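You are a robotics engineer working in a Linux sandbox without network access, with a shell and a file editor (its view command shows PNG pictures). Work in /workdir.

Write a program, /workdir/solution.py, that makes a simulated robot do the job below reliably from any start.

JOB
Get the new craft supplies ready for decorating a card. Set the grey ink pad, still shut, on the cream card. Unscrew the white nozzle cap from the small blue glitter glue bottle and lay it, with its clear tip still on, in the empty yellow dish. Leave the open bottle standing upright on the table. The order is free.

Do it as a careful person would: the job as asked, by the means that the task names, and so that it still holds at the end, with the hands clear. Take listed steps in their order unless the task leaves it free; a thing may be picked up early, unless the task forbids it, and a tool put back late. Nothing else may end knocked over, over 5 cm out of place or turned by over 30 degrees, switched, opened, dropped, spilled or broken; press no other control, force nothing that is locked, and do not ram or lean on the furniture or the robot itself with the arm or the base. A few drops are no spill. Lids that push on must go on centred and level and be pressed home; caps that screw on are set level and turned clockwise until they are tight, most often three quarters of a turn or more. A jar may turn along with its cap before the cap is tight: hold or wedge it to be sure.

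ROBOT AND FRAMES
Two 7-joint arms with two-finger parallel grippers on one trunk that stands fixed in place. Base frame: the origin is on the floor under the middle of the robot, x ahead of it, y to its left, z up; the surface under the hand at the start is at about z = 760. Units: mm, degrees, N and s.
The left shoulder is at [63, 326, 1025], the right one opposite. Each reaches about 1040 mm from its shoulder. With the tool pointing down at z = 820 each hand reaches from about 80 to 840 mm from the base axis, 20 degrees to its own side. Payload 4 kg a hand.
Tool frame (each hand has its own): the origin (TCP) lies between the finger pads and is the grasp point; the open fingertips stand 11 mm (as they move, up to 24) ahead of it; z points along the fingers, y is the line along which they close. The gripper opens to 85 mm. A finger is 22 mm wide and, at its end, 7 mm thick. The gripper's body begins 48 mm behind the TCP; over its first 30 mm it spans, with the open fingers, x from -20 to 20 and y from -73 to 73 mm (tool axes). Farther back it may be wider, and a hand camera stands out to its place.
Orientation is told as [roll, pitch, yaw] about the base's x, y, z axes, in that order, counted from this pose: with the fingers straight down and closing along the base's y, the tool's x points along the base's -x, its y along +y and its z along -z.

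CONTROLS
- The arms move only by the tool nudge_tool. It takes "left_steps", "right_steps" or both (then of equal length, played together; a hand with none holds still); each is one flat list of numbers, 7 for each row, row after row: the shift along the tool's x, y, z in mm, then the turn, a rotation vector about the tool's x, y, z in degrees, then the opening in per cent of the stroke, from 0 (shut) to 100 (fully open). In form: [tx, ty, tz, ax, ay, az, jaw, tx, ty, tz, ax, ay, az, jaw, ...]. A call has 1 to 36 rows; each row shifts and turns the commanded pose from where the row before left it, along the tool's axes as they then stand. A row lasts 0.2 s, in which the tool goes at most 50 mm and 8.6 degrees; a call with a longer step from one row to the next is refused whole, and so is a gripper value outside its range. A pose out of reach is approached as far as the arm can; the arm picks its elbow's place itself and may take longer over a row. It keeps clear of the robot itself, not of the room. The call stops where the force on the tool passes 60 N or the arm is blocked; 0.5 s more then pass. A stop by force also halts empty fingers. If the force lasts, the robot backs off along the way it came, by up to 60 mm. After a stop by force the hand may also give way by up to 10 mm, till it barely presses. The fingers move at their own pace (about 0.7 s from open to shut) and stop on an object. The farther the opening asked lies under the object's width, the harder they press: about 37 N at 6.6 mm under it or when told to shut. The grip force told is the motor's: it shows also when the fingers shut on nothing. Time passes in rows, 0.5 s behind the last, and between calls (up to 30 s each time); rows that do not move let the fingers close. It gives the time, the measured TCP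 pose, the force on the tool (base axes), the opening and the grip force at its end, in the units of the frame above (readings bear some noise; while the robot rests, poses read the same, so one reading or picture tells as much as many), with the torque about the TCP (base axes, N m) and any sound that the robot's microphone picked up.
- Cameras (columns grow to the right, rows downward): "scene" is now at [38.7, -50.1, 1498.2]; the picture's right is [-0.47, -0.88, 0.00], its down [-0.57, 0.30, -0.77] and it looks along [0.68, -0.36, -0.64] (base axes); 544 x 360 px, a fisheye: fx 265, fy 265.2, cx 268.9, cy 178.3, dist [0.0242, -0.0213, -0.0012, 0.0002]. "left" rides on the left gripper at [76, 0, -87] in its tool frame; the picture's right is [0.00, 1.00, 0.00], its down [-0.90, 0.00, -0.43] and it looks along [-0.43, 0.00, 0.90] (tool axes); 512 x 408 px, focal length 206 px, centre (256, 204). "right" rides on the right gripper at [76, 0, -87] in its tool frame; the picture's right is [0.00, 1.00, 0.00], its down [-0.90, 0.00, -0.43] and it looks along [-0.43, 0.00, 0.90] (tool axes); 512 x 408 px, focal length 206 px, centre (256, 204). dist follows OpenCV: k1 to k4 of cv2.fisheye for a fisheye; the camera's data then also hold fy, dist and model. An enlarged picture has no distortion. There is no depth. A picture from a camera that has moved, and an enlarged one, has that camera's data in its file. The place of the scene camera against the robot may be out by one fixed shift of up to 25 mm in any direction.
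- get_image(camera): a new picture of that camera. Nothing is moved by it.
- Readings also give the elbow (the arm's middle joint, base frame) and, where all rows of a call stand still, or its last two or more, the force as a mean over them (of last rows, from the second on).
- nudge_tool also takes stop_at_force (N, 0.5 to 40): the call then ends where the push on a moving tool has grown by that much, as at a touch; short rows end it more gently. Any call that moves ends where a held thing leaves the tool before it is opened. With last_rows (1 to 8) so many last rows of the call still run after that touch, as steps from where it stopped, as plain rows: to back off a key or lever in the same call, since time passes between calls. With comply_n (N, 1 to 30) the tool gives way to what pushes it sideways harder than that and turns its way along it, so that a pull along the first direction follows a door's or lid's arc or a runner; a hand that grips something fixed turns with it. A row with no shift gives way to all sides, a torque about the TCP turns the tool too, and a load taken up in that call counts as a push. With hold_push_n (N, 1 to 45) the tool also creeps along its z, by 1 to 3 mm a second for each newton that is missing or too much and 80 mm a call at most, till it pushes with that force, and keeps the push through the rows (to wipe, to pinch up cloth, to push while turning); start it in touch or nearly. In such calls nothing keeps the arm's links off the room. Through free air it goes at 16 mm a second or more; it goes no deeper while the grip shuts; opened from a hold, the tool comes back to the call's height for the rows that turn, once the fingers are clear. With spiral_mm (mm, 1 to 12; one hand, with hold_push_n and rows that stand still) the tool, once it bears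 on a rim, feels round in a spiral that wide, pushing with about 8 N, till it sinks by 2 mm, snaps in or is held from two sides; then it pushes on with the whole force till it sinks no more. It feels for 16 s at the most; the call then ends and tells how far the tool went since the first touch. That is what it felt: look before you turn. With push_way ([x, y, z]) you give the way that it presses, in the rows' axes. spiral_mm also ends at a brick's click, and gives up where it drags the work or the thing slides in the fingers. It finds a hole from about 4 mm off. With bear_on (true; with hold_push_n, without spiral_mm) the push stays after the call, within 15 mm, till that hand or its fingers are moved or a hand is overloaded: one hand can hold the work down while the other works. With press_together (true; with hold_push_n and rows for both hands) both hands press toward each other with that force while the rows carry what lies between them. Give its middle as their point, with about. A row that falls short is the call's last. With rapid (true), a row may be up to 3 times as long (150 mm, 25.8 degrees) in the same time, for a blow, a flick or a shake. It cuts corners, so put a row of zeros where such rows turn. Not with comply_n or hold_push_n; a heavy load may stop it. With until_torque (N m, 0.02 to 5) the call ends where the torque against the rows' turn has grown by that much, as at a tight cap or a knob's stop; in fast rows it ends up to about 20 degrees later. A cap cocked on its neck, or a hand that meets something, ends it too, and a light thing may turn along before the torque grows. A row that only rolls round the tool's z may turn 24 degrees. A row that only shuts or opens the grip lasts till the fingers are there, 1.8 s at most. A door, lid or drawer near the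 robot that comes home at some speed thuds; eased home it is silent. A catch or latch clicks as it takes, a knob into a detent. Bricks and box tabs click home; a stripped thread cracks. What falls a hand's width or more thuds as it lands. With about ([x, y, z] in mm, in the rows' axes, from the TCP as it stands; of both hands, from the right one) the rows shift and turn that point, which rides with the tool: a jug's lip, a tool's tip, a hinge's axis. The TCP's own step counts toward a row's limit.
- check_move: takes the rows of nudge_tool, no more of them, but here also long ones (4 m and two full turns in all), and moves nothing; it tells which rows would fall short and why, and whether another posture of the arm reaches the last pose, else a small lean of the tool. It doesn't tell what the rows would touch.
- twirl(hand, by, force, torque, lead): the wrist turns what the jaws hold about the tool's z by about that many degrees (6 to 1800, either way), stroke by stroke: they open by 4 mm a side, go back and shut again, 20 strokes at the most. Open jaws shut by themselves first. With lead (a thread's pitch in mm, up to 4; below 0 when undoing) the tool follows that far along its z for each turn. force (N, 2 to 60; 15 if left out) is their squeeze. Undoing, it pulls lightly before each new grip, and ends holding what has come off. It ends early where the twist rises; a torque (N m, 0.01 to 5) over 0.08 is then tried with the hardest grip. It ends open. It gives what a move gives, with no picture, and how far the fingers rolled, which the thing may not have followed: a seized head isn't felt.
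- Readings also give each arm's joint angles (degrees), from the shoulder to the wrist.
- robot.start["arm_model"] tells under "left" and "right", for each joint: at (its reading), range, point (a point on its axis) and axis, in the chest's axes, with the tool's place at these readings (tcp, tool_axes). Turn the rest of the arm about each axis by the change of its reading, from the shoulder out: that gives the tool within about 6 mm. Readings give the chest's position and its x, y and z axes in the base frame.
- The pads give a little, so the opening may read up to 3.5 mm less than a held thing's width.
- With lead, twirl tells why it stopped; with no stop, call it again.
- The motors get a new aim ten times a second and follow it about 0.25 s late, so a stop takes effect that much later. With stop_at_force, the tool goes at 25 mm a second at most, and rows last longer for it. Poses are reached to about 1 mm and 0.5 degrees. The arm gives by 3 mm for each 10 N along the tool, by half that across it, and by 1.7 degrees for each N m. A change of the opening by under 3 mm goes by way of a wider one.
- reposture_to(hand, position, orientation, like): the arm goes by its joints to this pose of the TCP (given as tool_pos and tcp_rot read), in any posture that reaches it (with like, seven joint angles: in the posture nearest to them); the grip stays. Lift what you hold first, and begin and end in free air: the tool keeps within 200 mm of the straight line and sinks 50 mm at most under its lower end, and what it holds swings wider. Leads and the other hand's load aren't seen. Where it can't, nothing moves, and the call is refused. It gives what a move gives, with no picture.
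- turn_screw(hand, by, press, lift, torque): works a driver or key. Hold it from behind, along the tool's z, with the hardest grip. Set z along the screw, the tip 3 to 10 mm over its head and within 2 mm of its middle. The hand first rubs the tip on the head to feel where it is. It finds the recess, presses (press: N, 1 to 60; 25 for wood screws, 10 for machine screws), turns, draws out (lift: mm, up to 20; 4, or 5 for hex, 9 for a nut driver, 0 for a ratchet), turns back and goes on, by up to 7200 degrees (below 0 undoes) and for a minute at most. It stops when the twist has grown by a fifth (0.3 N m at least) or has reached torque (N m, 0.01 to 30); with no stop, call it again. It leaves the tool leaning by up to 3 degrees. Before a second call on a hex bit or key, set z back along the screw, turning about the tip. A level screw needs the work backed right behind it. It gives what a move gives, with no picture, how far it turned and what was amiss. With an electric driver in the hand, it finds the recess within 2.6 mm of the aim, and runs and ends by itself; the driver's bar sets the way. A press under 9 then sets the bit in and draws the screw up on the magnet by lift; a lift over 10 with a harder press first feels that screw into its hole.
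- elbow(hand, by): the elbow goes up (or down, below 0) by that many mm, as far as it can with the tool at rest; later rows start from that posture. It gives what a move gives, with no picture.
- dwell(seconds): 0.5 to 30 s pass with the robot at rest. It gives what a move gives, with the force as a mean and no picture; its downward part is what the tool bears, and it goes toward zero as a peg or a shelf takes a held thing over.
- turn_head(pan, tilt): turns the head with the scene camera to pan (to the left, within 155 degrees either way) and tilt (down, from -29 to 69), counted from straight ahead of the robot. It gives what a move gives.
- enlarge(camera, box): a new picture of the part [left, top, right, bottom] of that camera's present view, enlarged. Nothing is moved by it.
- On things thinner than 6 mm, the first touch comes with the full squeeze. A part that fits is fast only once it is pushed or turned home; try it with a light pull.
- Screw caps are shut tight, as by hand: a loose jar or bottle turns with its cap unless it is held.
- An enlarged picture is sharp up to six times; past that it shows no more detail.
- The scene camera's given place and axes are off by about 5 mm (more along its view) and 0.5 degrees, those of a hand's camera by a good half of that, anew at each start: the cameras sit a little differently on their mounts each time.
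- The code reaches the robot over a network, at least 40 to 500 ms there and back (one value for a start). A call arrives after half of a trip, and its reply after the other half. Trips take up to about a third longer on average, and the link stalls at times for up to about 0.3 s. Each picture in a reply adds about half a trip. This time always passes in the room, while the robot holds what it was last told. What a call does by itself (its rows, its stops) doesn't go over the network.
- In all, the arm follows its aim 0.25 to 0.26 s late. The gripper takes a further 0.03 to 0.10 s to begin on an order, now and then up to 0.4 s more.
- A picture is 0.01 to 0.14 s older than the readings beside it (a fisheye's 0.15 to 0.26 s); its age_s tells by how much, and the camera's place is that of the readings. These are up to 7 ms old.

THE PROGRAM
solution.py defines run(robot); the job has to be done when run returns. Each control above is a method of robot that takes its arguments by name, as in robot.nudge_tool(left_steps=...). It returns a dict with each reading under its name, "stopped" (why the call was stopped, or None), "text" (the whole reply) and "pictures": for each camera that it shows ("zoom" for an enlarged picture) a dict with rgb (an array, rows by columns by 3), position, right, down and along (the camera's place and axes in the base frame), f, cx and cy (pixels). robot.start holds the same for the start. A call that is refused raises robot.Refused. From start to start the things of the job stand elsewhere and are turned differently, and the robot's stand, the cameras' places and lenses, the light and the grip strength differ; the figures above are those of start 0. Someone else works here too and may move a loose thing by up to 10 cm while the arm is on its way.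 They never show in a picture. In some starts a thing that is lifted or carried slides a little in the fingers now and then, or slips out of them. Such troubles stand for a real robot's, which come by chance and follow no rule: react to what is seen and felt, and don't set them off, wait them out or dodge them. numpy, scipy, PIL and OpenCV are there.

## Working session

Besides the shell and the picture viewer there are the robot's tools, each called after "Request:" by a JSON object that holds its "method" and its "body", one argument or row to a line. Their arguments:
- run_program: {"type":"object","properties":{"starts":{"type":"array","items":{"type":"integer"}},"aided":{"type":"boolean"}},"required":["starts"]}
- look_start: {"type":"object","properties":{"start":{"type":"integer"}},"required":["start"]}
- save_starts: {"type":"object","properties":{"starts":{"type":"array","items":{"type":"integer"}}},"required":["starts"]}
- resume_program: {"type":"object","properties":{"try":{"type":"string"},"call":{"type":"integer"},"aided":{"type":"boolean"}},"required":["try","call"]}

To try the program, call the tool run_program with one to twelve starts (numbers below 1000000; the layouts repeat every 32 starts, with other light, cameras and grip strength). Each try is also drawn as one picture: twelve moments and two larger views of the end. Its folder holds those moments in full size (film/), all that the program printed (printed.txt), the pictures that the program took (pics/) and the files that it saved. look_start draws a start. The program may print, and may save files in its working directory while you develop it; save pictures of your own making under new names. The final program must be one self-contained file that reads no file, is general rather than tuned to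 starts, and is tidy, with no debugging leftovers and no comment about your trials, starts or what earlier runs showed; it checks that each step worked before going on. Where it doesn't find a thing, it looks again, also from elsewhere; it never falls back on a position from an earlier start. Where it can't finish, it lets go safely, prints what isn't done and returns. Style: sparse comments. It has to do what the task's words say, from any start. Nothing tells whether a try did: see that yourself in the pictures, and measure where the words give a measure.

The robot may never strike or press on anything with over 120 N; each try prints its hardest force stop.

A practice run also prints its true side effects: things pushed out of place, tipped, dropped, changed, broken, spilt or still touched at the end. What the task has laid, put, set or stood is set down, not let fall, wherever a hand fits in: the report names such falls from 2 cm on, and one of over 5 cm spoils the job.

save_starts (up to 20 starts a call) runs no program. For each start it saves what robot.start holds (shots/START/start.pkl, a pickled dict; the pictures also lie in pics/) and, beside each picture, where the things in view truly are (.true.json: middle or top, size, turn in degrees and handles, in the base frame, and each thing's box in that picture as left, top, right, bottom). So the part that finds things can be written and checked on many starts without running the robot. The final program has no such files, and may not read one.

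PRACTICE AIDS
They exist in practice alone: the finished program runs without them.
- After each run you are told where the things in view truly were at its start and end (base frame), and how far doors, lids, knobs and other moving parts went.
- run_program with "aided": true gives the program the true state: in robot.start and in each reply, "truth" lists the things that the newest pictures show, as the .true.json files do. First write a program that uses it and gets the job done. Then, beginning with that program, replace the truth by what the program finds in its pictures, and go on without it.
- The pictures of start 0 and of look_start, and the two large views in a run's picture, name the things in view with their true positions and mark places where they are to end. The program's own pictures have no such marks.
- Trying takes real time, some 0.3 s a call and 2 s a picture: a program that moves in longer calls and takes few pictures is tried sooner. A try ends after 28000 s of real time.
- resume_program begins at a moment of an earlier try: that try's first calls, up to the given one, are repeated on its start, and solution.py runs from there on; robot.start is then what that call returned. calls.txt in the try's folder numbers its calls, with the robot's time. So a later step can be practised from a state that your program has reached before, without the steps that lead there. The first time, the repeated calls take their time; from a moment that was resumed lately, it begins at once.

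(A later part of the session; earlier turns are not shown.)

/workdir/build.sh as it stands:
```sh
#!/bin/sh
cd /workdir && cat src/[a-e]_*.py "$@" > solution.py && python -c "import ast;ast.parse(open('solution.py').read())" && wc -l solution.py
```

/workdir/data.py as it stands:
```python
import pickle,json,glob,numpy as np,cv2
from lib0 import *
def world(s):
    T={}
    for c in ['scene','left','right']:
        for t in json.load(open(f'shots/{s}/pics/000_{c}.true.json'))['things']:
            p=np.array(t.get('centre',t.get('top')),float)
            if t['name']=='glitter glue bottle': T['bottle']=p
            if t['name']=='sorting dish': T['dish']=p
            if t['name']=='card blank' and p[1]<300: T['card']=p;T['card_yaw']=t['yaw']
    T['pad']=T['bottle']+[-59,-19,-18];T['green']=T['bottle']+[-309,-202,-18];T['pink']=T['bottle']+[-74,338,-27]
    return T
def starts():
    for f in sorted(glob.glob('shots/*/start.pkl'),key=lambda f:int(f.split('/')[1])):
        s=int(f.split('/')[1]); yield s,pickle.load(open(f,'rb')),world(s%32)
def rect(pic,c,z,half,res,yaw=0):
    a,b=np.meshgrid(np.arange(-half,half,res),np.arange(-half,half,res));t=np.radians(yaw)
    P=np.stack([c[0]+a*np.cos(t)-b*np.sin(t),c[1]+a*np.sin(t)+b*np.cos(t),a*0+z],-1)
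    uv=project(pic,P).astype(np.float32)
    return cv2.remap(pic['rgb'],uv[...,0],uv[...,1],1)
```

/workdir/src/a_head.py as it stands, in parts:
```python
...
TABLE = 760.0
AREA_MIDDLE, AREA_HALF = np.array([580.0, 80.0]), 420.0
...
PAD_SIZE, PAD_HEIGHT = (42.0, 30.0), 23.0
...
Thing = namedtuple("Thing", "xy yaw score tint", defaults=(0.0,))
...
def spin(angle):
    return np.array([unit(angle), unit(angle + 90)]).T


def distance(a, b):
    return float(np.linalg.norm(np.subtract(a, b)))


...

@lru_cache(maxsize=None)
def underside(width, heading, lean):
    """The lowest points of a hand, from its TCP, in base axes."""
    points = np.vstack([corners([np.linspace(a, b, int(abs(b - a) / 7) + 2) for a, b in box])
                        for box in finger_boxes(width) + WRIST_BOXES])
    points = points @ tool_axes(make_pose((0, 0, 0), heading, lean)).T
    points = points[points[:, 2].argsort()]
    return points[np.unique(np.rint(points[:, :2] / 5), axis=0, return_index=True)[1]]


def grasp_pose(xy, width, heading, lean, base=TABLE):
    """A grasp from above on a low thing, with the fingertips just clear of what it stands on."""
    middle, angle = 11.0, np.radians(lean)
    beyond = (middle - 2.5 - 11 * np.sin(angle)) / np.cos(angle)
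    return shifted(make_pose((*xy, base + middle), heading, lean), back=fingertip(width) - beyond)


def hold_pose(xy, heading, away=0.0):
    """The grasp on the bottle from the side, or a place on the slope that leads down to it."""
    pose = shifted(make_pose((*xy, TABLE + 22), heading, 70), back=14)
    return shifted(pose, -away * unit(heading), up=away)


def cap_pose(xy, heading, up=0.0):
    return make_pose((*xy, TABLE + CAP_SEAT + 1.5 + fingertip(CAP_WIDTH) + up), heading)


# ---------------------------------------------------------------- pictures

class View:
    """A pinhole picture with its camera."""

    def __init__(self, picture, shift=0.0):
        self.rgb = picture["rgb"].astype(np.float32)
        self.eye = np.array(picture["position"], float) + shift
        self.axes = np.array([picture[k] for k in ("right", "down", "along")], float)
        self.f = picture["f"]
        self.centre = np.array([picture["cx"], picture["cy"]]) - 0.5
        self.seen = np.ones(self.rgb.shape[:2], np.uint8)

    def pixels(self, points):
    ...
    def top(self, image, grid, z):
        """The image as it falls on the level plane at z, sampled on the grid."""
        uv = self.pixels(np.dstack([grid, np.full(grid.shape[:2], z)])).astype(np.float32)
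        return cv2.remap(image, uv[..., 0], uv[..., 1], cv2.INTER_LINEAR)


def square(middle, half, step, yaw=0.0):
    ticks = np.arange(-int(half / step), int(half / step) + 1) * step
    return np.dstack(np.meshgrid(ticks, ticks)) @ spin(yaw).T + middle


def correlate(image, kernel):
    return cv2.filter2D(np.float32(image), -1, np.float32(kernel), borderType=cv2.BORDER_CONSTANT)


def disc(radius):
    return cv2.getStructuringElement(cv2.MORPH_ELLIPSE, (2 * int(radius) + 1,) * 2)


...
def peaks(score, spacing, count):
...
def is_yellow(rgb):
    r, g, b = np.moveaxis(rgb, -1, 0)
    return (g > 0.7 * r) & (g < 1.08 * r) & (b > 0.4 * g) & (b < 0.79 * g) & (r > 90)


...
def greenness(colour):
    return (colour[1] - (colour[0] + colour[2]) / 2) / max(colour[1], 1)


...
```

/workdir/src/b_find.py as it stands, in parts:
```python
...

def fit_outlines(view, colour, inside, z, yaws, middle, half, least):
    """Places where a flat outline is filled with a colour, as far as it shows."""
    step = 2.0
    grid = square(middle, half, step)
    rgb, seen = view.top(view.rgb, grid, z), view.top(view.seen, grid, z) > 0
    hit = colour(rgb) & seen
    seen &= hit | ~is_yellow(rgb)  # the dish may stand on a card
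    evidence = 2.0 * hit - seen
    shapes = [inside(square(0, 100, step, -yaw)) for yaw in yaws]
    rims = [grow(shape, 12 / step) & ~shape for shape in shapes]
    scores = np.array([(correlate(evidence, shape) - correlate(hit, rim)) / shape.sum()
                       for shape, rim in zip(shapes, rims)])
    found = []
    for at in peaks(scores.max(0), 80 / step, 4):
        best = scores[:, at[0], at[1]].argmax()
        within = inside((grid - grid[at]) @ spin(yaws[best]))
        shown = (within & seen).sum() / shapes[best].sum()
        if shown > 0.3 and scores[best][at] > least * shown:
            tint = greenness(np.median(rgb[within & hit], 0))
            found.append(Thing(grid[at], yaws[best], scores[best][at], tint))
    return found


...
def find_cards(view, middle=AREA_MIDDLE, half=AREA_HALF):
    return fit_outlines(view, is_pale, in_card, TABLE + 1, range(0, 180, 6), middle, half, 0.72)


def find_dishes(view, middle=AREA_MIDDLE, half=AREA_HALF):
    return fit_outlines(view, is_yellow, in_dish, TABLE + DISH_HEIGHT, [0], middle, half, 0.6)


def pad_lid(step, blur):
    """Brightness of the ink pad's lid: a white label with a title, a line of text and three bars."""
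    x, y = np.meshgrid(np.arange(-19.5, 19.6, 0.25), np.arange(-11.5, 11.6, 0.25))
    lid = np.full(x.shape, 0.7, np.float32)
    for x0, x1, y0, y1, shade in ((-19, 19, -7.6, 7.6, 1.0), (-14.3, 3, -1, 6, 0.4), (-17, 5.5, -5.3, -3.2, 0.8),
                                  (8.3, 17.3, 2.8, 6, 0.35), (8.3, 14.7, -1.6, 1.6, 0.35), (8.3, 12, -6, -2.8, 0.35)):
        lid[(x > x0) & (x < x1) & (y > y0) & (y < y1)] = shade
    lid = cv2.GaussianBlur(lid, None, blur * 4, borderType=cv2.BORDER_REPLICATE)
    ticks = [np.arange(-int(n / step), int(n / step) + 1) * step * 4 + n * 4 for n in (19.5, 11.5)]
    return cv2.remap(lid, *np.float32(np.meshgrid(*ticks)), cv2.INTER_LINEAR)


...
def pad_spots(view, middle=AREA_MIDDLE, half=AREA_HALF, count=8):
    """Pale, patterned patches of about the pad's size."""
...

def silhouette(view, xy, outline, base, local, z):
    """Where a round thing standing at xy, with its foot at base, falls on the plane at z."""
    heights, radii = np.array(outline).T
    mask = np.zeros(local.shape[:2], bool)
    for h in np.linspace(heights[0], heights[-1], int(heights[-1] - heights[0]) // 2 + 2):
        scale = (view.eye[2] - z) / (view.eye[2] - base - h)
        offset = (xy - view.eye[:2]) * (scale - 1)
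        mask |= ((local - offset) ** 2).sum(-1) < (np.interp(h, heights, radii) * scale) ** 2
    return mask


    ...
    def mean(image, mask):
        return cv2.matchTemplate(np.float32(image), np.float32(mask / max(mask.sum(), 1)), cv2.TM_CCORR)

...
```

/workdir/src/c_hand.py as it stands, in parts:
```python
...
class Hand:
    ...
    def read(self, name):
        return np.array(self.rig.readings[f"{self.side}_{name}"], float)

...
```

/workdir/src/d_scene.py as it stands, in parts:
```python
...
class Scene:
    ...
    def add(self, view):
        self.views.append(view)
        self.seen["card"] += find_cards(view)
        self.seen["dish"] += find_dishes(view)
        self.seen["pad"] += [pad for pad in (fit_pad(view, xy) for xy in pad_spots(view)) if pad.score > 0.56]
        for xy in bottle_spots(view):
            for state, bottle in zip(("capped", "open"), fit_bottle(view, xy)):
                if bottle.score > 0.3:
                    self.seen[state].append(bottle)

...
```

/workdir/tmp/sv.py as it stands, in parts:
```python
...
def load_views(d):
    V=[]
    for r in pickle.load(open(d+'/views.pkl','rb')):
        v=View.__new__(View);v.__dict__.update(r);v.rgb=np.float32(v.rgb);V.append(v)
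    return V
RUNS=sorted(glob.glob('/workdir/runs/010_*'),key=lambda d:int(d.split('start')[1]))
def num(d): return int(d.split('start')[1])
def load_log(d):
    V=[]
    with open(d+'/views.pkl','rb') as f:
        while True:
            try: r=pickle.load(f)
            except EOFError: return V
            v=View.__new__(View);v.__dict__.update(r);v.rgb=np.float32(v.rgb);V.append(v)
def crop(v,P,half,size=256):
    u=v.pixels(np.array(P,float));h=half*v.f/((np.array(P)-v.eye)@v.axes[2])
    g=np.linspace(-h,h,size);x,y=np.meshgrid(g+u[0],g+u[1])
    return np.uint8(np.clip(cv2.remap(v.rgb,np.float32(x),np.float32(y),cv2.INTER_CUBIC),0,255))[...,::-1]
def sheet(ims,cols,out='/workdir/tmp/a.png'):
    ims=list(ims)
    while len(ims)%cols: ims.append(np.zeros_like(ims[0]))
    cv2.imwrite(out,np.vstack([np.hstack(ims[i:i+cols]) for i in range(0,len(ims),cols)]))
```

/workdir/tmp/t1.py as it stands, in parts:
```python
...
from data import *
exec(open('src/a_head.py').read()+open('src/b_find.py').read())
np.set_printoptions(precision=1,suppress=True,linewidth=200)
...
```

```bash
cd /workdir && python - <<'E'
import re
p='src/b_find.py';s=open(p).read()
a=s.index('def pad_lid(');b=s.index('def silhouette(')
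new='''@lru_cache(maxsize=None)
def pad_lid(step, yaw):
    """Brightness of the ink pad's lid (a label with a title, a line of text and three bars), and its extent."""
    x, y = np.moveaxis(square(0, 24, 0.25), -1, 0)
    lid = np.full(x.shape, 0.7, np.float32)
    for x0, x1, y0, y1, shade in ((-19, 19, -7.6, 7.6, 1.0), (-14.3, 3, -1, 6, 0.4), (-17, 5.5, -5.3, -3.2, 0.8),
                                  (8.3, 17.3, 2.8, 6, 0.35), (8.3, 14.7, -1.6, 1.6, 0.35), (8.3, 12, -6, -2.8, 0.35)):
        lid[(x > x0) & (x < x1) & (y > y0) & (y < y1)] = shade
    local = square(0, 23, step, -yaw)
    lid = cv2.remap(cv2.GaussianBlur(lid, None, 3.2 * step), np.float32(local + 24) * 4, None, cv2.INTER_LINEAR)
    inside = (np.abs(local) < (19.2, 11.2)).all(-1)
    lid = (lid - lid[inside].mean()) * inside
    return lid / np.linalg.norm(lid), inside


def match_lids(view, middle, half, step, yaws, count=1):
    z = TABLE + PAD_HEIGHT
    grid = square(middle, half + 23, step)
    rgb = view.top(cv2.GaussianBlur(view.rgb, None, max(0.3, 0.5 * step * view.f / (view.eye[2] - z))), grid, z)
    r, g, b = np.moveaxis(rgb, -1, 0)
    dull = (b > 0.55 * r) & (b > 0.65 * g) & (r > 0.65 * g) & (view.top(view.seen, grid, z) > 0)
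    white, scores = rgb.min(-1) - 128, []
    for yaw in yaws:
        lid, inside = pad_lid(step, round(yaw) % 360)
        spread = correlate(white ** 2, inside) - correlate(white, inside) ** 2 / inside.sum()
        scores.append(correlate(white, lid) / np.sqrt(np.maximum(spread, 25 * inside.sum())))
    scores = np.array(scores) * (correlate(dull, disc(13 / step)) > 0.85 * disc(13 / step).sum())
    scores *= (np.abs(grid - middle) <= half).all(-1)
    return [Thing(grid[at], yaws[scores[:, at[0], at[1]].argmax()], scores[:, at[0], at[1]].max())
            for at in peaks(scores.max(0), 25 / step, count)]


def fit_pad(view, near):
    pad, = match_lids(view, near, 14, 1.0, range(0, 360, 10))
    pad, = match_lids(view, pad.xy, 3, 0.5, pad.yaw + np.arange(-7, 8))
    local = square(0, 13, 1.0)
    rgb = view.top(view.rgb, local @ spin(pad.yaw).T + pad.xy, TABLE + PAD_HEIGHT)
    return pad._replace(tint=greenness(np.median(rgb[np.abs(local[..., 1]) >= 10], 0)))


def find_pads(view):
    spots = match_lids(view, AREA_MIDDLE, AREA_HALF, 2.0, range(0, 360, 15), count=6)
    return [pad for pad in (fit_pad(view, spot.xy) for spot in spots if spot.score > 0.4) if pad.score > 0.56]


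'''
s=s[:a]+new+s[b:]
s=s.replace('def fit_outlines(view, colour, inside,','def fit_outlines(view, colour, cover, inside,')
s=s.replace('"""Places where a flat outline is filled with a colour, as far as it shows."""','"""Places where a flat outline is filled with a colour, as far as it is neither hidden nor covered."""')
s=s.replace('    seen &= hit | ~is_yellow(rgb)  # the dish may stand on a card\n','    seen &= hit | ~cover(rgb)\n')
s=s.replace('fit_outlines(view, is_pale, in_card','fit_outlines(view, is_pale, is_yellow, in_card').replace('fit_outlines(view, is_yellow, in_dish','fit_outlines(view, is_yellow, is_pale, in_dish')
open(p,'w').write(s)
p='src/d_scene.py';s=open(p).read()
s=s.replace('[pad for pad in (fit_pad(view, xy) for xy in pad_spots(view)) if pad.score > 0.56]','find_pads(view)')
open(p,'w').write(s)
E
cat > tmp/t8.py <<'E'
exec(open('/workdir/tmp/sv.py').read())
def name(W,xy):
    k=min((k for k in W if k!='card_yaw'),key=lambda k:distance(W[k][:2],xy));e=distance(W[k][:2],xy)
    return (k,e) if e<25 else ('?',0)
ST={}
t0=time.time()
for d in RUNS:
    W=world(num(d))
    for v in load_views(d):
        for c in find_dishes(v):
            k,e=name(W,c.xy);ST.setdefault('dish:'+k,[]).append((c.score,e))
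        for i,sp in enumerate(match_lids(v, AREA_MIDDLE, AREA_HALF, 2.0, range(0, 360, 15), count=6)):
            p=fit_pad(v,sp.xy);k,e=name(W,p.xy)
            ST.setdefault('pad:'+k,[]).append((sp.score,p.score,e,p.tint,i))
print(time.time()-t0)
for k in sorted(ST):
    a=np.array(ST[k]);print(k,len(a),' | '.join('%.2f %.2f %.2f %.2f'%tuple(np.percentile(c,[0,10,50,100])) for c in a.T))
V=load_log('runs/012_start5')
for v in V[9:22]: print(v.n,[(tuple(p.xy),round(float(p.score),2)) for p in find_pads(v)])
V=load_log('runs/012_start6')
for v in V:
    if 'deliver' in v.where and v.n>100: print(v.n,[(t.xy,round(float(t.score),2),round(float(t.tint),3)) for t in find_dishes(v,np.array([412.,-4]),220)])
E
python tmp/t8.py 2>&1 | sed 's/np.float64//g'
```

```text
73.6354341506958
dish:? 7 0.26 0.27 0.52 0.65 | 0.00 0.00 0.00 0.00
dish:dish 42 0.34 0.46 0.90 0.98 | 0.00 1.00 2.91 8.06
pad:? 290 0.34 0.43 0.50 0.69 | 0.00 0.31 0.37 0.52 | 0.00 0.00 0.00 0.00 | -0.56 -0.08 0.01 0.12 | 0.00 1.00 3.00 5.00
pad:dish 1 0.48 0.48 0.48 0.48 | 0.35 0.35 0.35 0.35 | 23.14 23.14 23.14 23.14 | 0.10 0.10 0.10 0.10 | 5.00 5.00 5.00 5.00
pad:green 33 0.59 0.69 0.84 0.90 | 0.57 0.71 0.86 0.90 | 0.00 1.02 2.50 5.85 | 0.11 0.13 0.15 0.18 | 0.00 0.00 0.00 1.00
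pad:pad 36 0.71 0.75 0.80 0.90 | 0.69 0.78 0.85 0.89 | 0.50 1.06 2.09 7.11 | -0.02 -0.02 -0.01 0.01 | 0.00 0.00 0.00 1.00
36 []
38 [(((431.0), (-150.0)), 0.87), (((573.5), (-57.0)), 0.88)]
40 [(((572.0), (-57.5)), 0.83)]
42 [(((573.0), (-58.5)), 0.88), (((430.5), (-151.0)), 0.83)]
44 [(((572.0), (-60.0)), 0.87)]
46 []
48 []
50 [(((429.0), (-150.5)), 0.86), (((572.0), (-57.0)), 0.87)]
52 [(((430.5), (-151.0)), 0.82), (((572.5), (-58.5)), 0.83)]
54 [(((430.5), (-150.0)), 0.88)]
56 [(((431.5), (-151.0)), 0.89)]
58 []
60 []
127 [(array([412.,  -4.]), 0.96, 0.07)]
129 [(array([412.,  -4.]), 0.44, 0.068)]
131 [(array([412.,  -4.]), 0.96, 0.071)]
133 [(array([412.,  -4.]), 0.45, 0.07)]
135 [(array([412.,  -4.]), 0.96, 0.07)]
137 [(array([412.,  -4.]), 0.45, 0.065)]
139 [(array([412.,  -4.]), 0.96, 0.07)]
141 [(array([414.,  -4.]), 0.46, 0.067)]
```

```bash
cd /workdir && cat > tmp/t8.py <<'E'
exec(open('/workdir/tmp/sv.py').read())
ims=[]
for d in RUNS:
    W=world(num(d));o=[]
    for v in load_views(d):
        for c in find_dishes(v):
            e=distance(W['dish'][:2],c.xy)
            o.append(('%.2f'%c.score)+('' if e<25 else '?%d,%d'%tuple(c.xy)))
            if e>25 or c.score<.5: ims.append(crop(v,(*c.xy,780),90,170))
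    print(num(d),o)
sheet(ims,6)
E
python tmp/t8.py 2>&1 | sed 's/np.float64//g'
```

```text
0 ['0.97', '0.48?220,470', '0.97', '0.95', '0.97', '0.58']
4 ['0.97', '0.60?226,464', '0.98', '0.26?186,430', '0.82', '0.61']
5 ['0.92', '0.95', '0.46', '0.41']
6 ['0.94', '0.52?224,470', '0.94', '0.34', '0.59']
7 ['0.93', '0.28?178,470', '0.89', '0.44']
9 ['0.91', '0.65?228,466', '0.94', '0.90']
12 ['0.90', '0.91', '0.82']
15 ['0.97', '0.97', '0.73', '0.62']
22 ['0.97', '0.98']
28 ['0.94', '0.60?226,464', '0.88', '0.47', '0.73']
30 ['0.86', '0.84']
31 ['0.96', '0.97', '0.83', '0.42']
```

View /workdir/tmp/a.png

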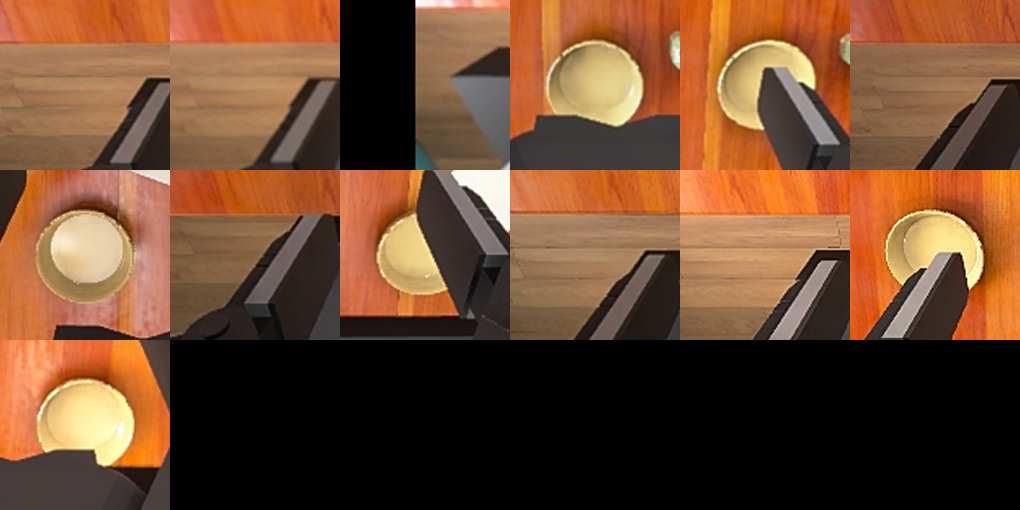

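```bash
cd /workdir && ./build.sh tmp/dev.py
```

```text
1043 solution.py
```

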